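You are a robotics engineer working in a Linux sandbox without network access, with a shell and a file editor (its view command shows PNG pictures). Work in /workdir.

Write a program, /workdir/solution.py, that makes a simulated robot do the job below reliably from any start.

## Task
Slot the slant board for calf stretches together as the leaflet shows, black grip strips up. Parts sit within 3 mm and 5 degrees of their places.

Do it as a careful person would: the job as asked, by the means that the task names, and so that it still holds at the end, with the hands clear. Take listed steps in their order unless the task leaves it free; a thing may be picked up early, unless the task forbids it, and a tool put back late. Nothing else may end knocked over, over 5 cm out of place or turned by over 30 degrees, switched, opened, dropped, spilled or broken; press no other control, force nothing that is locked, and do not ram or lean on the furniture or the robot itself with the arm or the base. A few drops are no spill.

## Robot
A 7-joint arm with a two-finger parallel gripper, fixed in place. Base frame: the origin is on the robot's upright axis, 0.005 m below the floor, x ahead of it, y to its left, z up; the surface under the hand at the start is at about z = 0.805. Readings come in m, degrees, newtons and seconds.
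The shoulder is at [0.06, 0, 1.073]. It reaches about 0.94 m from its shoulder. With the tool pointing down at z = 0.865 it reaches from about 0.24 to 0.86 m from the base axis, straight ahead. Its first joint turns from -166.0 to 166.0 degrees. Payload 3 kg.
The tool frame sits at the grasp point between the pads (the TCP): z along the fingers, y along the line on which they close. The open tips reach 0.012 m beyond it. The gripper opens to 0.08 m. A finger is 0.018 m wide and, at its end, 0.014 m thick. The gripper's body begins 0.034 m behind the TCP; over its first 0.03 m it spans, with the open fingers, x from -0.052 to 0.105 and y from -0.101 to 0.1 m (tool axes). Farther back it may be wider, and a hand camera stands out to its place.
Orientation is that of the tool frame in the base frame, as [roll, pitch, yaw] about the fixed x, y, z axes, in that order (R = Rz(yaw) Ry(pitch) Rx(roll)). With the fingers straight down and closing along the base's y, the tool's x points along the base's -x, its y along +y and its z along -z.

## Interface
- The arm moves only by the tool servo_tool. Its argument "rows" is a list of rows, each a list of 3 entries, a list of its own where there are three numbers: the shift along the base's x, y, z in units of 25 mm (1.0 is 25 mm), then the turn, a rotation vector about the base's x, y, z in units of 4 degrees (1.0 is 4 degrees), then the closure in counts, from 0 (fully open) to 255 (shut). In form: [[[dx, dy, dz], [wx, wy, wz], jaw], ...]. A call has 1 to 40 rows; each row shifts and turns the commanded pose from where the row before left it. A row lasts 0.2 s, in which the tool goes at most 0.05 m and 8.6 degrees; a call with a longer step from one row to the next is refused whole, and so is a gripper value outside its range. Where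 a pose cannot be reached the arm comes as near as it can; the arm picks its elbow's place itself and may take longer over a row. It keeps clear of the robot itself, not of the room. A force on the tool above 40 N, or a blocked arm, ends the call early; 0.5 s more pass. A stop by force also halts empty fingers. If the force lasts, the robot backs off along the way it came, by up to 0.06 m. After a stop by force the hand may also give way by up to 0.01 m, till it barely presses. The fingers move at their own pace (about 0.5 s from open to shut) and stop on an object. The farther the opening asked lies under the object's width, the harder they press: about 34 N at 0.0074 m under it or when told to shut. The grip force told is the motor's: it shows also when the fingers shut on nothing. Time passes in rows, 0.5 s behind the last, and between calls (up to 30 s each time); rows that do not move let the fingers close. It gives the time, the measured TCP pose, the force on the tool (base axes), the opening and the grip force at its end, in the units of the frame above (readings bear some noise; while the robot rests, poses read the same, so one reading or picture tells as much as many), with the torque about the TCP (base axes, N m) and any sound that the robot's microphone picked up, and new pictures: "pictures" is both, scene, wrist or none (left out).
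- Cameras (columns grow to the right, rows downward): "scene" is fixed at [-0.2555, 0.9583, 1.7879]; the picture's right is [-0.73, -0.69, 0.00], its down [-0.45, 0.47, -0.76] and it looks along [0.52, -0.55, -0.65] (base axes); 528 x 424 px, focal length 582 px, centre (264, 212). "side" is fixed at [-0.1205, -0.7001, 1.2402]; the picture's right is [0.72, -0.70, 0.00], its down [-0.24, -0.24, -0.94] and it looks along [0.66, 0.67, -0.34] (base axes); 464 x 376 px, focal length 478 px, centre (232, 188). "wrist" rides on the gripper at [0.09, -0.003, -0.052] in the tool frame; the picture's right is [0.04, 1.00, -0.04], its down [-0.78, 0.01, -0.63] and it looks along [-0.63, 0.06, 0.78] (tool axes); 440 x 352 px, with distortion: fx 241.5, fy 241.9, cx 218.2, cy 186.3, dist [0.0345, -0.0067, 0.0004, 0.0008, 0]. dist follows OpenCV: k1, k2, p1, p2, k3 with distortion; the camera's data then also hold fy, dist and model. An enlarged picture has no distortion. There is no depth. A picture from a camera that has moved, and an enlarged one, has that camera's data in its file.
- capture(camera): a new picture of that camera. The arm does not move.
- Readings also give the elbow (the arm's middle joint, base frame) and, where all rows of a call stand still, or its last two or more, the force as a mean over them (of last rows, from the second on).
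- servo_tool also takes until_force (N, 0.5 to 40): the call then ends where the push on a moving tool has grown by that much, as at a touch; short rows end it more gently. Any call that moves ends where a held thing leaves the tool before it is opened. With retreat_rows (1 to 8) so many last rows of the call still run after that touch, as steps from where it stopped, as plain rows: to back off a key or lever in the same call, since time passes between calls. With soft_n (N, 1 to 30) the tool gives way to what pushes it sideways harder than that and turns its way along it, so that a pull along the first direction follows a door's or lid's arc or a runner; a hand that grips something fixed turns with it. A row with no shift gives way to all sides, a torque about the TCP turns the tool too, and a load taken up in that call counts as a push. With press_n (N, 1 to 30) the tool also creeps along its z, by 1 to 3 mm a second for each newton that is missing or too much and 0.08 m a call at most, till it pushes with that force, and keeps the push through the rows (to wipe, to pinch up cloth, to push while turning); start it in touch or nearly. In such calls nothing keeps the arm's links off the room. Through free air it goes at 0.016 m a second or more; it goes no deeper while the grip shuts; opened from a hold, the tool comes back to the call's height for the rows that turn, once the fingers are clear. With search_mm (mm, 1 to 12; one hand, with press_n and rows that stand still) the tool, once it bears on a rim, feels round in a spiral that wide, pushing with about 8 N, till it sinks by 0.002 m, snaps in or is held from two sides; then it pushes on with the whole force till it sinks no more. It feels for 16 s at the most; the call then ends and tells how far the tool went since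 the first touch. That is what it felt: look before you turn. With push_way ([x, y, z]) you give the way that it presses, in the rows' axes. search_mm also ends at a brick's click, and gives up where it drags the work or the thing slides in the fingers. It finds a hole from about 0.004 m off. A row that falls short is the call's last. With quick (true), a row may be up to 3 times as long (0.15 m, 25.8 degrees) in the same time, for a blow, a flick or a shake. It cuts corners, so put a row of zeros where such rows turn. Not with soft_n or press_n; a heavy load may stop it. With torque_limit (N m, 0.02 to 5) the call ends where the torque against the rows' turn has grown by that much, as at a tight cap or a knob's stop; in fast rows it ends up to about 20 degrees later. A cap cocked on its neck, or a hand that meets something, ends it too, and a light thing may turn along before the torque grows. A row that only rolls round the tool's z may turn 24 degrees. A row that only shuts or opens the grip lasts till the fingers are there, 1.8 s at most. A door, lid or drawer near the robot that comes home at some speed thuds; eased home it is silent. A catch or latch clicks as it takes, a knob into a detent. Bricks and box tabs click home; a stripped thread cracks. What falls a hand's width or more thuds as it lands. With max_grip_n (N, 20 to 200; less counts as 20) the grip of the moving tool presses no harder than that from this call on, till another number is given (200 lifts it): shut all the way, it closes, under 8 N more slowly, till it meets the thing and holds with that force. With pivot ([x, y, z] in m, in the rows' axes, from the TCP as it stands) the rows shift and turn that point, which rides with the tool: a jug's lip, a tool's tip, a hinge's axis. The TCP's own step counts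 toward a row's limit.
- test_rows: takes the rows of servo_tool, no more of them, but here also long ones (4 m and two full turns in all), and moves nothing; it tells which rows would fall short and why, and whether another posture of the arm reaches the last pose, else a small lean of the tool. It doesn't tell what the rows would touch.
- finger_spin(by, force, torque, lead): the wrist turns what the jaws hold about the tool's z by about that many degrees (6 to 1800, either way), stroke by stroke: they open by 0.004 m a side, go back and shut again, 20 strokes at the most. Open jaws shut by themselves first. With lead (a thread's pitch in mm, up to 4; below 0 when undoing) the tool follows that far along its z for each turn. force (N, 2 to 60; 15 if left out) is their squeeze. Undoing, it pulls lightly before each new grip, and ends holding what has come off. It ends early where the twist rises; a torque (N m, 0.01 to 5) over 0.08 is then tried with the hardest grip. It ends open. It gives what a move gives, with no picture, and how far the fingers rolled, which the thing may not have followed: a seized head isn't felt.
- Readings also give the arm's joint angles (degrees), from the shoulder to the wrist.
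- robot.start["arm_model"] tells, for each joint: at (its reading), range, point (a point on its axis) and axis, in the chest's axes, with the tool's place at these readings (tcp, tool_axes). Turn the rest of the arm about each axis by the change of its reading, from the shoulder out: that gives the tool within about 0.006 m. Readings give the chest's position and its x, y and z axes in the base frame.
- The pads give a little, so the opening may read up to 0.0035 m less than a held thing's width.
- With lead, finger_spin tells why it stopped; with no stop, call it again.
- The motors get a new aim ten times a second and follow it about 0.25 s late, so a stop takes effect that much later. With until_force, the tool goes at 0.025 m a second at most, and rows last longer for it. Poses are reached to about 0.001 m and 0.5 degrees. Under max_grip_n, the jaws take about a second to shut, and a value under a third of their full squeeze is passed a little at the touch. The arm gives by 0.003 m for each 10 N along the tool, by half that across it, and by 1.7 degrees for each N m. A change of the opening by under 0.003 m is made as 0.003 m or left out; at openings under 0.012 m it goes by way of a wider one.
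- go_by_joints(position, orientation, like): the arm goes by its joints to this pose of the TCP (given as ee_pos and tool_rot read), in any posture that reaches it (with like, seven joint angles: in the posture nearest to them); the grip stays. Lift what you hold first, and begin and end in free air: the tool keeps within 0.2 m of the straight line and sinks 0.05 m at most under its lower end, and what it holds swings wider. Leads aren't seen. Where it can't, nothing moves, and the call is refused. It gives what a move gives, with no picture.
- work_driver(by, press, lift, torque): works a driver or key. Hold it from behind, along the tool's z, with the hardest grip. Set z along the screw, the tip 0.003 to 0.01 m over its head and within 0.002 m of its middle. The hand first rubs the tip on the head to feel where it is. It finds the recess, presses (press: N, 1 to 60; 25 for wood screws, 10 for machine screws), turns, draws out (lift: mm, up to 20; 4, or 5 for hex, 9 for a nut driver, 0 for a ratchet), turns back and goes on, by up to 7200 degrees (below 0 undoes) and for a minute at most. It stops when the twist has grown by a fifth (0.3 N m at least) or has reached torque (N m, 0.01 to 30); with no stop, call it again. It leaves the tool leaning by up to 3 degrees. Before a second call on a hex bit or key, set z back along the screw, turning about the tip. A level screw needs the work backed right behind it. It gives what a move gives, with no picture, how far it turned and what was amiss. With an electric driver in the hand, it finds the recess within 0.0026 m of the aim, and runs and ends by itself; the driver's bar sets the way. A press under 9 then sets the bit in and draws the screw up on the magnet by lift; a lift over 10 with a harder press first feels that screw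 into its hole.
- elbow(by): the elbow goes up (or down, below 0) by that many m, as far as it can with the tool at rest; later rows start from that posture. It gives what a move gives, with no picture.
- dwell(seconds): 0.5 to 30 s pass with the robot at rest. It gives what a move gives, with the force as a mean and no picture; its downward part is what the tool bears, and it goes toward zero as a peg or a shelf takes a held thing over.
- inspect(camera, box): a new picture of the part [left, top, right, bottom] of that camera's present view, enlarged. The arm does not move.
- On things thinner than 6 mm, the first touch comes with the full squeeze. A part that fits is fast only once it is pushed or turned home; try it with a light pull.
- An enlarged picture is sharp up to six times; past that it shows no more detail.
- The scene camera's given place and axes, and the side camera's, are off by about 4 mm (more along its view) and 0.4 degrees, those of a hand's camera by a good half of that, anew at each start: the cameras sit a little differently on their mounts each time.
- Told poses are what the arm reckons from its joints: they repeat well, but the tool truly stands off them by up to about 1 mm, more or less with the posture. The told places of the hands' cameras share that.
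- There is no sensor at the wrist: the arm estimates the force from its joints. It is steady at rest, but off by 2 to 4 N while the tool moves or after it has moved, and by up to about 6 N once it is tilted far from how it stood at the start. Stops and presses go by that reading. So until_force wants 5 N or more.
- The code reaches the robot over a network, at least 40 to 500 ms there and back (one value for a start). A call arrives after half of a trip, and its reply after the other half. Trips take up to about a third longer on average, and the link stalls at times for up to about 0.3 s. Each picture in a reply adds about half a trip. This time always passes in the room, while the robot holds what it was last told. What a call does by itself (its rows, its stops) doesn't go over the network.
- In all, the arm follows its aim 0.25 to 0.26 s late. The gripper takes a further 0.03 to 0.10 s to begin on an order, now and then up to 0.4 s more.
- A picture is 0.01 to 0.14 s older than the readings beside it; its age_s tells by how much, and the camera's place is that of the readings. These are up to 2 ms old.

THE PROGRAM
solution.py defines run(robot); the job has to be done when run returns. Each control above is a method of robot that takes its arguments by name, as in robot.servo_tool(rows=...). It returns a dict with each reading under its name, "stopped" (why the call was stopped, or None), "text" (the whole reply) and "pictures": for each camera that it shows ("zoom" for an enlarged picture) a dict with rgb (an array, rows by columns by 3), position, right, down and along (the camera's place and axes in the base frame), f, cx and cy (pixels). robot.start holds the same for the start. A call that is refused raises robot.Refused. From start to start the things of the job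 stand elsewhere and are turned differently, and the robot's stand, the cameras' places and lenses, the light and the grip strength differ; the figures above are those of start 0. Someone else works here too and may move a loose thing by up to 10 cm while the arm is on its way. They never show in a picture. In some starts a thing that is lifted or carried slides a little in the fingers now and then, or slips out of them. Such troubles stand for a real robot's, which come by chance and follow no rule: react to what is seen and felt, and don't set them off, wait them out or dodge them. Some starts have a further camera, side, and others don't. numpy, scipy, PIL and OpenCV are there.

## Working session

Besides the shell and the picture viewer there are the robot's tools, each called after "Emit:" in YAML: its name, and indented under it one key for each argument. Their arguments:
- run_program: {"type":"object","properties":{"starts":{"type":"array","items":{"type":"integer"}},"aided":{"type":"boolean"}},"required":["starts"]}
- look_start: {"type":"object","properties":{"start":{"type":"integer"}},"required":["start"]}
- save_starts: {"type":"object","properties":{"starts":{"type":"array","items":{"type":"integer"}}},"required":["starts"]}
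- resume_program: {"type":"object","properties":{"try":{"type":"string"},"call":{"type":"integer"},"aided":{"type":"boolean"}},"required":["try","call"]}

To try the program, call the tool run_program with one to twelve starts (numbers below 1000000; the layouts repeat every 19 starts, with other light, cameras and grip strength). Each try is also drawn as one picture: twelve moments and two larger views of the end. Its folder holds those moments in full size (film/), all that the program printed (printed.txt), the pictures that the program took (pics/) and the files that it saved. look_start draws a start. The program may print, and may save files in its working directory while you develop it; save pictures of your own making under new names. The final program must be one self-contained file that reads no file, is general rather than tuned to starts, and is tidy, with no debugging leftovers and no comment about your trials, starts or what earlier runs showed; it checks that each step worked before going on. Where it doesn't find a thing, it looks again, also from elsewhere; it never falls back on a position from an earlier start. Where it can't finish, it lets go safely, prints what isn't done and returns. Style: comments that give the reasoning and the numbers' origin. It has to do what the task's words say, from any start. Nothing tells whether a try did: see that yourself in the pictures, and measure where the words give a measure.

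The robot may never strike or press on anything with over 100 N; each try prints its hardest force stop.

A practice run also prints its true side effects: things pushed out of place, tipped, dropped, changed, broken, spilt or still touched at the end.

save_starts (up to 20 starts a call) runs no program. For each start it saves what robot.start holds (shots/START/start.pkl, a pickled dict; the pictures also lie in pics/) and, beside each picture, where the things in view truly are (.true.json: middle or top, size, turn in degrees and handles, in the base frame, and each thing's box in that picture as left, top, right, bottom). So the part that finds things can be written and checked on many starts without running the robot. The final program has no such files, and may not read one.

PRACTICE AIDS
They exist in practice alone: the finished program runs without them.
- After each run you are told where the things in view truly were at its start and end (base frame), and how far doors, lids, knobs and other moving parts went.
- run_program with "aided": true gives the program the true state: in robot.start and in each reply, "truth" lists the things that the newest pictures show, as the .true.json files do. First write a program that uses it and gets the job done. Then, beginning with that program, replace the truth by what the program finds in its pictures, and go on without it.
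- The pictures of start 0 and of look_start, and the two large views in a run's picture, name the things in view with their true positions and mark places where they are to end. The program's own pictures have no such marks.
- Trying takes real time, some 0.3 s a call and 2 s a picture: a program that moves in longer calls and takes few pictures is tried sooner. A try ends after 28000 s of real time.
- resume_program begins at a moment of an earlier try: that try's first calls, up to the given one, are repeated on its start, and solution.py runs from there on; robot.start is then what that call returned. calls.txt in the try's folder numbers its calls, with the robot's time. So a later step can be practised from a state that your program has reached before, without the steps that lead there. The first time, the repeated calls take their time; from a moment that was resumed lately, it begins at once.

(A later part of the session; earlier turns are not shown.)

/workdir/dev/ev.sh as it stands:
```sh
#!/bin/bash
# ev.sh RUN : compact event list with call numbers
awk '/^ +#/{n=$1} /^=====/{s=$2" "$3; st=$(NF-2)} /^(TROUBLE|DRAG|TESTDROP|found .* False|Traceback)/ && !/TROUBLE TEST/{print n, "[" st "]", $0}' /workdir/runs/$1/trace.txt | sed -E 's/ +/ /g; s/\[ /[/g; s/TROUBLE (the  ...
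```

Emit:
run_program:
  starts: [112,113,114,115,116,117]
  aided: true

```text
start 112: the program ran to its end; ended at 1572 s after 823 calls; force stops 0; side effects: sb tread was dropped, not set down; sb tread was dropped, not set down; sb tread was dropped, not set down; picture: runs/028_start112/film.png
truly, at the start (base frame, m): base plate middle [0.349, 0.416, 0.814], turned -39.0 degrees; low cross rib middle [0.496, 0.272, 0.84], turned 130.0 degrees; tall cross rib middle [0.534, 0.226, 0.858], turned 130.0 degrees; wedge side middle [0.413, 0.541, 0.874], turned 141.0 degrees; wedge side middle [0.453, 0.591, 0.874], turned 141.0 degrees; heel bar middle [0.584, 0.157, 0.827], turned 136.0 degrees; tread slat middle [-0.001, 0.744, 0.818], turned 24.0 degrees; tread slat middle [0.051, 0.62, 0.82], turned 160.0 degrees; tread slat middle [0.124, 0.577, 0.82], turned 144.0 degrees; tread slat middle [0.194, 0.563, 0.82], turned 152.0 degrees; tread slat middle [0.71, 0.047, 0.812], turned 45.0 degrees; tread board middle [0.104, 0.612, 0.808], turned -28.0 degrees
truly, at the end (base frame, m): base plate middle [0.348, 0.416, 0.814], turned -39.0 degrees; low cross rib middle [0.312, 0.445, 0.839], turned 141.0 degrees; tall cross rib middle [0.409, 0.366, 0.857], turned 141.0 degrees; wedge side middle [0.316, 0.376, 0.885], turned -39.0 degrees; wedge side middle [0.38, 0.456, 0.885], turned -39.0 degrees; heel bar middle [0.26, 0.486, 0.874], turned 141.0 degrees; tread slat middle [0.425, 0.354, 0.942], turned -39.0 degrees; tread slat middle [0.324, 0.436, 0.894], turned 141.0 degrees; tread slat middle [0.358, 0.408, 0.91], turned -39.0 degrees; tread slat middle [0.29, 0.463, 0.879], turned 141.0 degrees; tread slat middle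 [0.391, 0.381, 0.926], turned 141.0 degrees; tread board middle [0.104, 0.612, 0.808], turned -28.0 degrees; wedge board middle [0.433, 0.566, 0.815], turned -39.0 degrees; middle bench drawer middle [0.375, 0.478, 0.673], slid to 0.0 (shut 0.0, open 0.36); slant board leaflet middle [0.531, 0.743, 0.937], turned -40.0 degrees; yoga block middle [0.19, 0.871, 0.842], turned 41.0 degrees
truly, parts that move: add key slides from 0 (shut) to 2 (open) mm: -0 at the start, -0 to -0 on the way, -0 at the end; start key slides from 0 (shut) to 2 (open) mm: -0 at the start, -0 to -0 on the way, -0 at the end; clear key slides from 0 (shut) to 2 (open) mm: -0 at the start, -0 to -0 on the way, -0 at the end; middle bench drawer slides from 0 (shut) to 360 (open) mm: 0 at the start, 0 to 0 on the way, 0 at the end; mat spray trigger turns from 0 (shut) to 20 (open) degrees: -0 at the start, -0 to -0 on the way, -0 at the end; right bench drawer slides from 0 (shut) to 360 (open) mm: 0 at the start, 0 to 0 on the way, 0 at the end
The slant board is put together.

start 113: the program ran to its end; ended at 1126 s after 576 calls; force stops 0; side effects: none; picture: runs/028_start113/film.png
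truly, at the start (base frame, m): base plate middle [0.363, 0.408, 0.813], turned -49.0 degrees; low cross rib middle [0.529, 0.265, 0.842], turned 130.0 degrees; tall cross rib middle [0.57, 0.216, 0.861], turned 130.0 degrees; wedge side middle [0.516, 0.539, 0.877], turned 133.0 degrees; wedge side middle [0.566, 0.586, 0.877], turned 133.0 degrees; heel bar middle [0.576, 0.148, 0.828], turned 128.0 degrees; tread slat middle [0.054, 0.803, 0.816], turned 19.0 degrees; tread slat middle [0.122, 0.676, 0.819], turned 130.0 degrees; tread slat middle [0.187, 0.645, 0.819], turned 124.0 degrees; tread slat middle [0.306, 0.662, 0.819], turned 128.0 degrees; tread slat middle [0.723, 0.072, 0.816], turned -152.0 degrees; rib board middle [0.592, 0.19, 0.814], turned -50.0 degrees
truly, at the end (base frame, m): base plate middle [0.365, 0.408, 0.813], turned -49.0 degrees; low cross rib middle [0.333, 0.445, 0.84], turned 131.0 degrees; tall cross rib middle [0.42, 0.345, 0.859], turned 131.0 degrees; wedge side middle [0.324, 0.373, 0.889], turned -49.0 degrees; wedge side middle [0.406, 0.443, 0.889], turned -49.0 degrees; heel bar middle [0.287, 0.498, 0.877], turned 131.0 degrees; tread slat middle [0.435, 0.329, 0.95], turned -50.0 degrees; tread slat middle [0.374, 0.398, 0.916], turned 131.0 degrees; tread slat middle [0.343, 0.433, 0.899], turned 131.0 degrees; tread slat middle [0.313, 0.468, 0.883], turned 131.0 degrees; tread slat middle [0.404, 0.363, 0.933], turned -49.0 degrees; tread board middle [0.167, 0.657, 0.807], turned -46.0 degrees; wedge board middle [0.541, 0.562, 0.815], turned -47.0 degrees; middle bench drawer middle [0.44, 0.505, 0.672], slid to 0.0 (shut 0.0, open 0.36)
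truly, parts that move: middle bench drawer slides from 0 (shut) to 360 (open) mm: 0 at the start, 0 to 0 on the way, 0 at the end; add key slides from 0 (shut) to 2 (open) mm: -0 at the start, -0 to -0 on the way, -0 at the end; start key slides from 0 (shut) to 2 (open) mm: -0 at the start, -0 to -0 on the way, -0 at the end; mat spray trigger turns from 0 (shut) to 20 (open) degrees: -0 at the start, -0 to -0 on the way, -0 at the end; clear key slides from 0 (shut) to 2 (open) mm: -0 at the start, -0 to -0 on the way, -0 at the end; left bench drawer slides from 0 (shut) to 360 (open) mm: 0 at the start, 0 to 0 on the way, 0 at the end
The slant board is put together.

start 114: the program ran to its end; ended at 1850 s after 965 calls; force stops 0; side effects: none; picture: runs/028_start114/film.png
truly, at the start (base frame, m): base plate middle [0.5, 0.128, 0.816], turned -78.0 degrees; low cross rib middle [0.499, -0.103, 0.846], turned 99.0 degrees; tall cross rib middle [0.509, -0.171, 0.867], turned 99.0 degrees; wedge side middle [0.653, 0.157, 0.884], turned 98.0 degrees; wedge side middle [0.726, 0.168, 0.884], turned 98.0 degrees; heel bar middle [0.505, -0.254, 0.832], turned 76.0 degrees; tread slat middle [0.444, 0.531, 0.822], turned 90.0 degrees; tread slat middle [0.443, 0.47, 0.822], turned 83.0 degrees; tread slat middle [0.41, 0.38, 0.822], turned -102.0 degrees; tread slat middle [0.453, 0.636, 0.814], turned -86.0 degrees; tread slat middle [0.556, -0.426, 0.814], turned -78.0 degrees; tread board middle [0.45, 0.454, 0.809], turned -87.0 degrees
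truly, at the end (base frame, m): 
truly, parts that move: add key slides from 0 (shut) to 2 (open) mm: -0 at the start, -0 to -0 on the way, -0 at the end; mat spray trigger turns from 0 (shut) to 20 (open) degrees: -0 at the start, -0 to -0 on the way, -0 at the end; start key slides from 0 (shut) to 2 (open) mm: -0 at the start, -0 to -0 on the way, -0 at the end; clear key slides from 0 (shut) to 2 (open) mm: -0 at the start, -0 to -0 on the way, -0 at the end; middle bench drawer slides from 0 (shut) to 360 (open) mm: 35.9 at the start, 35.9 to 35.9 on the way, 35.9 at the end; right bench drawer slides from 0 (shut) to 360 (open) mm: 0 at the start, 0 to 0 on the way, 0 at the end; left bench drawer slides from 0 (shut) to 360 (open) mm: 0 at the start, 0 to 0 on the way, 0 at the end
Not done. Still to be put in: slat

start 115: the program ran to its end; ended at 1459 s after 734 calls; force stops 0; side effects: none; picture: runs/028_start115/film.png
truly, at the start (base frame, m): base plate middle [0.547, 0.068, 0.819], turned -98.0 degrees; low cross rib middle [0.528, -0.159, 0.85], turned 87.0 degrees; tall cross rib middle [0.527, -0.228, 0.871], turned 89.0 degrees; wedge side middle [0.702, 0.02, 0.888], turned 88.0 degrees; wedge side middle [0.777, 0.017, 0.888], turned 88.0 degrees; heel bar middle [0.499, -0.297, 0.835], turned 113.0 degrees; tread slat middle [0.499, 0.584, 0.822], turned -48.0 degrees; tread slat middle [0.526, 0.445, 0.825], turned 100.0 degrees; tread slat middle [0.505, 0.372, 0.825], turned 97.0 degrees; tread slat middle [0.511, 0.308, 0.825], turned 90.0 degrees; tread slat middle [0.493, -0.431, 0.823], turned 121.0 degrees; rib board middle [0.527, -0.266, 0.82], turned -91.0 degrees; add key middle [0.697, -0.297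, 0.867], slid to -0.0 (shut 0.0, open 0.002); start key middle [0.697, -0.337, 0.867], slid to -0.0 (shut 0.0, open 0.002); clear key middle [0.697, -0.377, 0.867], slid to -0.0 (shut 0.0, open 0.002); hold timer middle [0.691, -0.337, 0.837], turned -91.0 degrees
truly, at the end (base frame, m): base plate middle [0.547, 0.068, 0.819], turned -98.0 degrees; low cross rib middle [0.554, 0.121, 0.848], turned 82.0 degrees; tall cross rib middle [0.534, -0.022, 0.869], turned 82.0 degrees; wedge side middle [0.489, 0.076, 0.901], turned -98.0 degrees; wedge side middle [0.605, 0.06, 0.901], turned -98.0 degrees; heel bar middle [0.564, 0.197, 0.889], turned 82.0 degrees; tread slat middle [0.531, -0.046, 0.967], turned 82.0 degrees; tread slat middle [0.552, 0.104, 0.912], turned 82.0 degrees; tread slat middle [0.538, 0.004, 0.949], turned 82.0 degrees; tread slat middle [0.559, 0.153, 0.894], turned 82.0 degrees; tread slat middle [0.545, 0.054, 0.931], turned 82.0 degrees; tread board middle [0.521, 0.399, 0.812], turned -90.0 degrees; wedge board middle [0.739, 0.018, 0.821], turned -92.0 degrees; middle bench drawer middle [0.576, 0.059, 0.677], slid to 0.0432 (shut 0.0, open 0.36); slant board leaflet middle [0.927, 0.063, 0.941], turned -90.0 degrees; yoga block middle [0.81, 0.494, 0.846], turned -2.0 degrees
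truly, parts that move: add key slides from 0 (shut) to 2 (open) mm: -0 at the start, -0 to -0 on the way, -0 at the end; start key slides from 0 (shut) to 2 (open) mm: -0 at the start, -0 to -0 on the way, -0 at the end; clear key slides from 0 (shut) to 2 (open) mm: -0 at the start, -0 to -0 on the way, -0 at the end; mat spray trigger turns from 0 (shut) to 20 (open) degrees: -0 at the start, -0 to -0 on the way, -0 at the end; middle bench drawer slides from 0 (shut) to 360 (open) mm: 43.2 at the start, 43.2 to 43.2 on the way, 43.2 at the end; right bench drawer slides from 0 (shut) to 360 (open) mm: 0 at the start, 0 to 0 on the way, 0 at the end; left bench drawer slides from 0 (shut) to 360 (open) mm: 0 at the start, 0 to 0 on the way, 0 at the end
The slant board is put together.

start 116: the program ran to its end; ended at 2435 s after 1161 calls; force stops 0; side effects: sb rib low was dropped, not set down; sb tread was dropped, not set down; sb heel was dropped, not set down; picture: runs/028_start116/film.png
truly, at the start (base frame, m): base plate middle [0.459, 0.376, 0.809], turned -50.0 degrees; low cross rib middle [0.635, 0.239, 0.84], turned 122.0 degrees; tall cross rib middle [0.672, 0.181, 0.86], turned 122.0 degrees; wedge side middle [0.597, 0.496, 0.878], turned 126.0 degrees; wedge side middle [0.657, 0.54, 0.878], turned 126.0 degrees; heel bar middle [0.713, 0.102, 0.825], turned -60.0 degrees; tread slat middle [0.131, 0.733, 0.812], turned -91.0 degrees; tread slat middle [0.231, 0.647, 0.815], turned 157.0 degrees; tread slat middle [0.308, 0.617, 0.815], turned 146.0 degrees; tread slat middle [0.331, 0.553, 0.815], turned 142.0 degrees; tread slat middle [0.746, -0.018, 0.813], turned 54.0 degrees; tread board middle [0.274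, 0.632, 0.802], turned -44.0 degrees
truly, at the end (base frame, m): base plate middle [0.453, 0.374, 0.809], turned -53.0 degrees; low cross rib middle [0.421, 0.417, 0.837], turned 127.0 degrees; tall cross rib middle [0.508, 0.303, 0.858], turned 127.0 degrees; wedge side middle [0.406, 0.339, 0.89], turned -52.0 degrees; wedge side middle [0.5, 0.409, 0.89], turned -53.0 degrees; heel bar middle [0.374, 0.477, 0.878], turned -53.0 degrees; tread slat middle [0.462, 0.363, 0.92], turned 127.0 degrees; tread slat middle [0.431, 0.403, 0.902], turned 127.0 degrees; tread slat middle [0.401, 0.442, 0.884], turned 127.0 degrees; tread slat middle [0.563, 0.246, 0.817], turned 127.0 degrees; tread slat middle [0.492, 0.324, 0.938], turned 127.0 degrees; rib board middle [0.711, 0.14, 0.81], turned -57.0 degrees; add key middle [0.842, 0.233, 0.857], slid to -0.0 (shut 0.0, open 0.002); start key middle [0.868, 0.202, 0.857], slid to -0.0 (shut 0.0, open 0.002); hold timer middle [0.863, 0.198, 0.827], turned -50.0 degrees; wedge board middle [0.627, 0.518, 0.811], turned -54.0 degrees
truly, parts that move: middle bench drawer slides from 0 (shut) to 360 (open) mm: 0 at the start, 0 to 0 on the way, 0 at the end; add key slides from 0 (shut) to 2 (open) mm: -0 at the start, -0 to -0 on the way, -0 at the end; start key slides from 0 (shut) to 2 (open) mm: -0 at the start, -0 to -0 on the way, -0 at the end; clear key slides from 0 (shut) to 2 (open) mm: -0 at the start, -0 to -0 on the way, -0 at the end; right bench drawer slides from 0 (shut) to 360 (open) mm: 0 at the start, 0 to 0 on the way, 0 at the end; left bench drawer slides from 0 (shut) to 360 (open) mm: 0 at the start, 0 to 0 on the way, 0 at the end
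Not done. Still to be put in: slat

start 117: the program ran to its end; ended at 3014 s after 1268 calls; force stops 0; side effects: sb rib tall on the floor; hold timer was pushed out of place; sb rib tall was dropped, not set down; picture: runs/028_start117/film.png
truly, at the start (base frame, m): base plate middle [0.385, 0.385, 0.804], turned -68.0 degrees; low cross rib middle [0.516, 0.232, 0.832], turned -57.0 degrees; tall cross rib middle [0.543, 0.206, 0.849], turned 125.0 degrees; wedge side middle [0.521, 0.474, 0.866], turned 122.0 degrees; wedge side middle [0.571, 0.519, 0.866], turned 122.0 degrees; heel bar middle [0.547, 0.104, 0.819], turned -52.0 degrees; tread slat middle [0.091, 0.801, 0.807], turned 42.0 degrees; tread slat middle [0.172, 0.685, 0.81], turned 142.0 degrees; tread slat middle [0.191, 0.609, 0.81], turned -56.0 degrees; tread slat middle [0.244, 0.575, 0.81], turned 132.0 degrees; tread slat middle [0.612, 0.058, 0.81], turned -62.0 degrees; tread board middle [0.19, 0.647, 0.799], turned -56.0 degrees; wedge board middle [0.543, 0.502, 0.806], turned -58.0 degrees
truly, at the end (base frame, m): base plate middle [0.384, 0.385, 0.804], turned -68.0 degrees; low cross rib middle [0.516, 0.233, 0.832], turned -55.0 degrees; tall cross rib middle [0.574, -0.705, 0.068], turned -15.0 degrees; wedge side middle [0.521, 0.474, 0.866], turned 122.0 degrees; wedge side middle [0.571, 0.519, 0.866], turned 122.0 degrees; heel bar middle [0.547, 0.104, 0.819], turned -52.0 degrees; tread slat middle [0.091, 0.801, 0.807], turned 42.0 degrees; tread slat middle [0.172, 0.685, 0.81], turned 142.0 degrees; tread slat middle [0.191, 0.609, 0.81], turned -56.0 degrees; tread slat middle [0.244, 0.575, 0.81], turned 132.0 degrees; tread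 slat middle [0.611, 0.058, 0.81], turned -62.0 degrees; tread board middle [0.19, 0.647, 0.799], turned -56.0 degrees
truly, parts that move: add key slides from 0 (shut) to 2 (open) mm: -0 at the start, -0 to -0 on the way, -0 at the end; start key slides from 0 (shut) to 2 (open) mm: -0 at the start, -0 to -0 on the way, -0 at the end; clear key slides from 0 (shut) to 2 (open) mm: -0 at the start, -0 to -0 on the way, -0 at the end; middle bench drawer slides from 0 (shut) to 360 (open) mm: 0 at the start, 0 to 0 on the way, 0 at the end; mat spray trigger turns from 0 (shut) to 20 (open) degrees: -0 at the start, -0 to -0 on the way, -0 at the end; right bench drawer slides from 0 (shut) to 360 (open) mm: 0 at the start, 0 to 0 on the way, 0 at the end
Not done. Still to be put in: tall rib, low rib, wedge, wedge, heel bar, slat, slat, slat, slat, slat
```

```bash
cd /workdir; wc -l src/*.py; ls runs | tail -8; dev/ev.sh 028_start114 200 | tail -70
```

```text
    89 src/10_geom.py
   292 src/20_parts.py
   397 src/30_vision.py
   227 src/35_find.py
   226 src/40_arm.py
   174 src/45_plan.py
   362 src/50_scene.py
   224 src/55_planner.py
   373 src/60_job.py
  2364 total
027_start110
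027_start111
028_start112
028_start113
028_start114
028_start115
028_start116
028_start117
#127 [126] TESTDROP [552 134 1117]
#141 [130] found wedge False 0.8 [626 76 882] [-0.23 -0.94 0.25] 132
#189 [186] wedge is not where it was seen
#202 [191] wedge is not where it was seen
#215 [204] wedge is not where it was seen
#228 [217] wedge is not where it was seen
#241 [230] wedge is not where it was seen
#250 [243] found wedge False 0.65 [509 988 883] [-0.12 0.35 0.93] 245
#250 [243] found wedge False 0.57 [530 722 899 ] [-0.25 -0.34 0.91] 245
#254 [243] found wedge False 0.51 [785 719 928] [-0.01 -0. 1. ] 245
#283 [243] wedge is not where it was seen
#292 [285] found wedge False 0.63 [572 579 900] [-0.74 0.67 0.05] 287
#296 [285] found wedge False 0.59 [411 589 955] [-1. 0. 0.01] 287
#300 [285] found wedge False 0.56 [279 843 877] [-0. -0.02 1. ] 287
#328 [285] found wedge False 0.73 [735 169 884 ] [0. 0.14 0.99] 303
#387 [386] TESTDROP [644 -497 1116]
#451 [450] TESTDROP [534 130 1037 ]
#461 [454] found heel bar False 0.83 [467 155 886] [-0.51 -0.21 -0.84] 456
#705 [702] TESTDROP [528 -17 1061]
#715 [708] found slat False 0.74 [531 -41 823] [-0.01 -0.57 -0.82] 710
#747 [708] DRAG slat [531 -41 822] [183 -49 0. ] [-5.05 473 847 95 19 1.76 0. ]
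#750 [708] fingers did not find the top of the slat
#759 [752] found slat False 0.82 [533 -47 813] [-0.01 -0.19 -0.98] 754
#787 [752] no slat is to be had
#812 [789] no slat is to be had
#837 [814] no slat is to be had
#862 [839] no slat is to be had
#887 [864] no slat is to be had
#912 [889] no slat is to be had
#937 [914] no slat is to be had
#962 [939] no slat is to be had
```

```bash
cd /workdir; cat src/60_job.py
```

```text
# --------------------------------------------------------------------------------------
# The job. Each step is chosen from what is known at that moment, so that after a mishap
# the same loop takes up the work again.
# --------------------------------------------------------------------------------------

class Job:
    def __init__(self, robot):
        self.arm = Arm(robot)
        self.scene = Scene(self.arm)
        self.planner = Planner(self.arm, self.scene)
        self.move = None    # how the held part was picked up, and what for
        self.tries = 0      # attempts to put the held part down
        self.presses = collections.Counter()    # per step: presses on a part that was not home
        self.troubles = collections.Counter()   # per step and kind of trouble
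        self.upset = False  # whether the last step has failed

    def prepare(self):
        scene = self.scene
        scene.find_plate()
        scene.calibrate()
        near = -np.sign(scene.plate.pose[:3, 1] @ (scene.plate.pose[:3, 3] - self.arm.shoulder))
        scene.steps = leaflet(scene.scale, near)

    def step(self):
        scene = self.scene
        due = scene.to_come()[0]
        if scene.held:
            self.tries += 1
            if self.tries > 4:
                self.put_back()
            elif self.tries > 3:
                self.put_aside()
            elif self.move.spot:
                self.set_down(self.move.spot)
            else:
                self.insert(due)
            return
        if scene.leads or all(part.name != due.name for part in scene.loose):
            scene.search()
        for part in scene.loose:
            for place in twins(due.name, due.place) if part.name == due.name else ():
                # A part that is jammed on its way in is no farther off than this.
                if close(part.pose, scene.plate.pose @ place, 20, 35) and self.presses[len(scene.built)] < 4:
                    self.finish(part, place)
                    return
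        move = self.choose(due)
        if move.opening:
            self.pick(move)
        else:
            self.drag(move)

    # ---- picking up and setting down -----------------------------------------------

    def choose(self, due):
        """The next move, made sure of by a close look at the part and its neighbours."""
        arm, scene, seen = self.arm, self.scene, []
        while True:
            move = next(filter(None, self.planner.choices()), None)
            if not move:
                self.planner.barred.clear()
                scene.take_stock(scene.survey())
                raise Trouble(f"no {due.name} is to be had")
            if move.part in seen:
                return move
            part, tool = move.part, move.part.pose @ move.grip.frame
            around = part.corners()[:, None] + box([-30, 30], [-30, 30], [0])
            views = scene.close_views((tool[:3, 3] + part.middle()) / 2, arm.polar(tool)[3], around.reshape(-1, 3))
            scene.track(part, views)
            for other in scene.loose:
                scene.refresh(other, views if other is not part else [])
            seen.append(part)

    def approach(self, tool, opening):
        """A pose that the arm is stopped short of stays barred."""
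        self.arm.jaw = self.arm.counts(opening)
        self.planner.barred.append(tool)
        self.scene.go(self.arm.drawn_in(tool @ shift(z=-APPROACH), 2))
        self.planner.barred.pop()

    def pick(self, move):
        arm, scene, (part, grip, opening, _) = self.arm, self.scene, move
        dbg('grip', part.name, untwist(inv(top_of(part.name, part.scale)) @ grip.frame), 'roll', grip.roll, 'w', grip.width, opening, arm.spare_reach(part.pose @ grip.rolled), arm.polar(part.pose @ grip.rolled), move.spot and (move.spot.middle().round(), move.spot.pose[2, :3].round()))
        self.approach(part.pose @ grip.rolled, opening)
        # The more the hand is tilted, the less its told pose agrees with that of the last look.
        doubt = max(tilt_of(arm.pose) / 12, 1)
        scene.track(part, [arm.look(part.corners())], doubt * np.array([1, 1, 0.4, 0.2, 0.2, 1]))
        tool = part.pose @ grip.rolled
        self.planner.failed.append(tool)
        if arm.move(tool, 25, until_force=9) and apart(arm.pose, tool)[0] > 4:
            # A finger may land on a felt board beside the part; 4 mm of the pads will do.
            arm.move(arm.aim @ shift(z=-1))
            near, far = passage(carry(arm.pose, PAD - Z), arm.pose[:3, 1], part.solids())
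            if (near < far).sum() < 18:
                scene.forget(part)
                raise Trouble(f"the fingers met something at the {part.name}")
        arm.set_jaws(0)
        # Closing lines the part up with the pads; only its errors along them remain.
        error = untwist(inv(arm.pose) @ tool) * [1, 0, 1, 0, 1, 0]
        scene.loose.remove(part)
        scene.held = part.at(twist(error) @ inv(grip.frame), held=True)
        self.move, self.tries = move, 0
        if not self.holds():
            raise Trouble(f"the {part.name} is not in the fingers")
        up = part.pose[:3, 2] if lean(part.pose) < 40 else Z
        arm.move(arm.drawn_in(shift(*30 * up) @ arm.aim, 2), 60)
        self.planner.failed.pop()
        self.presses[len(scene.built)] = 0

    def drag(self, move):
        """The fingertips grip wood better than the desk does, so a light press takes the part
        along. It lags by some 3 mm; the next look shows where it has got to."""
        arm, (part, grip, _, spot) = self.arm, move
        tool, step = part.pose @ grip.frame, spot.middle() - part.middle()
        dbg('DRAG', part.name, part.middle(), step, arm.polar(tool))
        self.planner.failed.clear()
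        self.planner.used_spots.append(spot.middle())
        self.approach(tool, 0)
        if not arm.move(tool @ shift(z=8), 15, until_force=6) or apart(arm.pose, tool)[0] > 12:
            self.scene.forget(part)
            raise Trouble(f"the fingers did not find the top of the {part.name}")
        arm.nudge(step + 3 * unit(step), 25, press_n=5, push_way=[0, 0, -1])
        arm.aim, part.pose = arm.pose, spot.pose
        arm.move(arm.aim @ shift(z=-APPROACH), 50)

    def holds(self):
        """The pads give, so the opening reads up to 3.5 mm less than the part's width."""
        width = self.move.grip.width
        return abs(self.arm.opening - width + 1.5) < 3 + 0.1 * width

    def present_grip(self):
        return Grip(inv(self.scene.held.pose), self.move.grip.width)

    def let_go(self, part):
        """Open the jaws, leaving the held part as given, and back away."""
        arm, scene = self.arm, self.scene
        arm.set_jaws(self.move.grip.width + 10)
        scene.held = None
        scene.loose.append(part)
        arm.move(arm.aim @ shift(z=-APPROACH), 50)

    def set_down(self, spot):
        arm, scene = self.arm, self.scene
        scene.hover(spot.pose @ inv(scene.held.pose))
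        scene.measure_hold()
        grip = self.present_grip()
        tool = spot.pose @ grip.frame
        if not (close(grip.frame, self.move.grip.frame, 3, 3) or self.planner.opening_for(spot, grip, scene.others())):
            self.tries = max(self.tries, 3)
            raise Trouble(f"the {spot.name} has turned in the fingers")
        self.planner.used_spots.append(spot.middle())
        scene.go(shift(z=45) @ tool)
        self.lower(tool)
        if not -8 < arm.pose[2, 3] - tool[2, 3] < 8:
            self.tries = max(self.tries, 3)
            raise Trouble(f"the desk is not where the {spot.name} was to be set down")
        self.let_go(spot)

    def lower(self, tool):
        """Down until the held part touches, slowly over the last stretch."""
        if not self.arm.move(shift(z=8) @ tool, 25, until_force=8):
            self.arm.move(shift(z=-12) @ tool, 8, until_force=6)
        dbg('lowered', untwist(self.arm.pose @ inv(tool))[3:], (self.arm.pose - tool)[:3, 3])

    def put_aside(self):
        """Get rid of a part that can't go where it was meant to, to take it anew."""
        arm, scene, grip = self.arm, self.scene, self.present_grip()
        part = scene.held.at(arm.pose @ scene.held.pose)
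        for up in stances(part.name):
            spot = self.planner.spot_for(part, grip, up)
            if spot:
                self.set_down(spot)
                return
        self.put_back()

    def put_back(self):
        """Lower the held part where it was picked up, however it sits in the fingers."""
        arm, scene = self.arm, self.scene
        tool = self.move.part.pose @ self.move.grip.rolled
        scene.hover(tool)
        self.lower(tool)
        self.let_go(scene.held.at(arm.pose @ scene.held.pose))

    # ---- putting together ----------------------------------------------------------

    def entry(self):
        entry = self.planner.entry(self.present_grip())
        if not entry:
            self.tries = max(self.tries, 3)
            raise Trouble(f"the {self.scene.held.name} can't be put in the way it is held")
        return entry

    def insert(self, due):
        arm, scene = self.arm, self.scene
        scene.hover(self.entry().tool(0))
        scene.measure_hold()
        entry, views = self.entry(), []
        # The held part hides the seat from straight above, so look from 40 mm to either side.
        for side in (-1, 1):
            arm.move(shift(*40 * side * entry.seat[:3, 1]) @ shift(z=max(entry.gates[0] + 20, 75))
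                     @ entry.seat @ entry.grip.frame, 100)
            views.append(arm.look(scene.plate.corners()))
        scene.measure_build(views, scene.carriers(due.name))
        entry = self.entry()
        arm.move(entry.tool(entry.gates[0] + 40))
        arm.move(entry.tool(entry.gates[0] + 22), 60)
        scene.measure_hold(self.move.grip.roll, scene.cameras)
        entry = self.entry()
        if not self.slot_in(entry):
            arm.move(entry.tool(entry.gates[0] + 10), 30)
            raise Trouble(f"the {due.name} does not go in")
        part = scene.held.at(entry.seat)
        self.let_go(part)
        if part.name == "slat":
            self.press(part)

    def slot_in(self, entry):
        """Lower the part through its gates. The fits leave about 0.5 mm a side, which is less
        than the arm's error, so the part circles a little while it bears lightly on each."""
        arm, up, stop = self.arm, entry.up, entry.stop
        clear = entry.gates[0] + 1.5 + HOLE_RADIUS * np.sin(np.radians(entry.tilt))

        def show(what):
            dbg(what, ((carry(arm.pose @ inv(entry.grip.frame), entry.mates) - carry(entry.seat, entry.mates)) @ entry.seat[:3, :3]).ravel(), 'aim', entry.height(arm.aim), 'stop', stop, entry.tilt)

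        arm.move(entry.tool(clear + 12), 25, until_force=12)
        arm.move(entry.tool(clear), 20, until_force=7)
        if entry.height(arm.pose) > clear + 5:
            show('blocked')
            return False
        arm.settle(entry.tool(clear), carry(inv(entry.grip.frame), entry.mates), up)
        show('settled')
        for gate in entry.gates:
            if entry.height(arm.aim) > gate + 5:
                arm.nudge((gate + 1 - entry.height(arm.aim)) * up, 15, until_force=7)
            arm.stir(-up, min(entry.height(arm.aim) - max(gate - 2, stop - 0.3), 5), 1.8)
            show('stirred')
        for radius, force in zip((2.2, 3, 3, 2.2, 4, 3, 4, 2), (7, 7, 7, 9, 9, 11, 11, 11)):
            # A slat is let go half-way; the other parts go on until they bear on their seats.
            arm.nudge((stop - (0.3 if stop else 6) - entry.height(arm.aim)) * up, 8, until_force=force)
            show('lowered')
            if entry.height(arm.pose) < stop + 2:
                # What sinks well past its seat has missed it.
                return entry.height(arm.pose) > -3.5
            arm.stir(-up, 2.5, radius)
        # What is stuck in its slot is better let go and pressed: pulling may lift other parts.
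        return entry.height(arm.pose) < entry.gates[:2].min() - 4

    def press(self, part):
        """Push a part home with the shut fingertips.

        A slat that was let go leaning jams on its pegs under a straight push. So the fingers
        first follow the arc of its raised edge, which swings it level."""
        arm, scale, up = self.arm, part.scale, part.pose[:3, 2]
        top = part.pose @ top_of(part.name, scale) @ shift(z=-TIP)
        top = min((top, top @ turn(180 * Z)), key=lambda tool: abs(arm.polar(tool)[3] - 20))
        uphill = unit(Z - up[2] * up)
        arm.jaw = arm.counts(0)
        if apart(arm.aim, top)[0] < 80 and apart(arm.aim, top)[1] < 60:
            arm.move(shift(*28 * up) @ top, 60)
        else:
            self.scene.go(shift(*60 * up) @ top)
        if part.name == "slat":
            for along, above in ((2, 16), (-6.5, 9.5), (-8.5, -2)):
                arm.move(shift(*(along * uphill + above * up) * scale) @ top, 10, until_force=7)
                dbg('arc', untwist(inv(top) @ arm.pose))
            arm.nudge(6 * up)
            arm.move(shift(*14 * up) @ top, 60)
        arm.move(shift(*-3 * up) @ top, 15, until_force=10)
        dbg('pressed', untwist(inv(top) @ arm.pose))
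        arm.nudge(APPROACH * up, 80)

    def finish(self, part, place):
        """Count a part on its seat as built in, once it is seen to be home."""
        arm, scene = self.arm, self.scene
        part.place = place
        while True:
            part.pose = scene.seat(part.name, place)
            arm.jaw = arm.counts(FULLY_OPEN)
            top = (part.pose @ top_of(part.name, part.scale))[:3, 3]
            views = scene.close_views(top, arm.polar(arm.pose)[3], scene.plate.corners())
            scene.measure_build(views, scene.carriers(part.name) + [part])
            if scene.is_home(part):
                break
            self.presses[len(scene.built)] += 1
            if self.presses[len(scene.built)] > 2:
                scene.forget(part)
                raise Trouble(f"the {part.name} is not home")
            self.press(part.at(scene.seat(part.name, place)))
        scene.loose.remove(part)
        scene.built.append(part)
        scene.desk.stale = True

    def review(self):
        """A last look at all bars, for a later step may have lifted an earlier one."""
        scene = self.scene
        bars = [part for part in scene.built if part.name in BARS]
        self.arm.jaw = self.arm.counts(FULLY_OPEN)
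        amiss = []
        for some in (bars[3:], bars[:3]):
            views = scene.close_views(some[1].middle(), 0, np.concatenate([bar.corners() for bar in bars]))
            scene.measure_build(views, some)
            amiss += [part for part in some if not scene.is_home(part)]
        for part in amiss:
            self.press(part.at(scene.seat(part.name, part.place)))
        if amiss:
            raise Trouble("a bar was off its seat")

    # ---- mishaps -------------------------------------------------------------------

    def regroup(self):
        """After a step has failed: back off, and take note if the part has left the fingers."""
        arm, scene = self.arm, self.scene
        arm.send([arm.aim] * 3)
        if scene.held and not self.holds():
            scene.leads.append(scene.held.at(arm.pose @ scene.held.pose).middle())
            scene.held = None
            arm.set_jaws(arm.opening + 10)
        if arm.pose[2, 3] < scene.skyline():
            arm.move(arm.drawn_in(arm.aim @ shift(z=-25 if scene.held else -APPROACH), 2), 40)
        if not scene.held:
            arm.jaw = arm.counts(FULLY_OPEN)

    def attempt(self, action):
        """Whether the action worked. If not, the trouble is told and counted."""
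        try:
            if self.upset:
                self.upset = False
                self.regroup()
            action()
            return True
        except (Trouble, self.arm.robot.Refused) as trouble:
            print(f"Trouble: {trouble}.")
            dbg('TROUBLE', trouble)
            self.troubles[len(self.scene.built), str(trouble)] += 1
            self.upset = True
            return False

    def work(self):
        """Whether the board got done. A smooth job takes some 35 steps; it is given up after
        six times as many, or when one part has met the same trouble eight times."""
        scene = self.scene
        for _ in range(210):
            action = self.step if scene.to_come() else self.review if scene.steps else self.prepare
            if self.attempt(action) and action == self.review:
                return True
            if max(self.troubles.values(), default=0) >= 8:
                break
        return False

    def leave(self):
        """Put down what is still in the fingers, and lift the hand clear of everything."""
        arm, scene = self.arm, self.scene
        for action in (self.put_aside, self.put_back, self.put_back):
            self.attempt(lambda: scene.held and action())
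        self.attempt(lambda: scene.hover(arm.aim))


def run(robot):
    job = Job(robot)
    try:
        done = job.work()
    finally:
        job.leave()
    if done:
        print("The slant board is put together.")
    elif not job.scene.steps:
        print("Not done: nothing is built, for the base plate could not be found and measured.")
    elif job.scene.to_come():
        print("Not done. Still to be put in:", ", ".join(part.name for part in job.scene.to_come()))
    else:
        print("Not done: all parts were put in, but the last look did not show every bar on its seat.")
```

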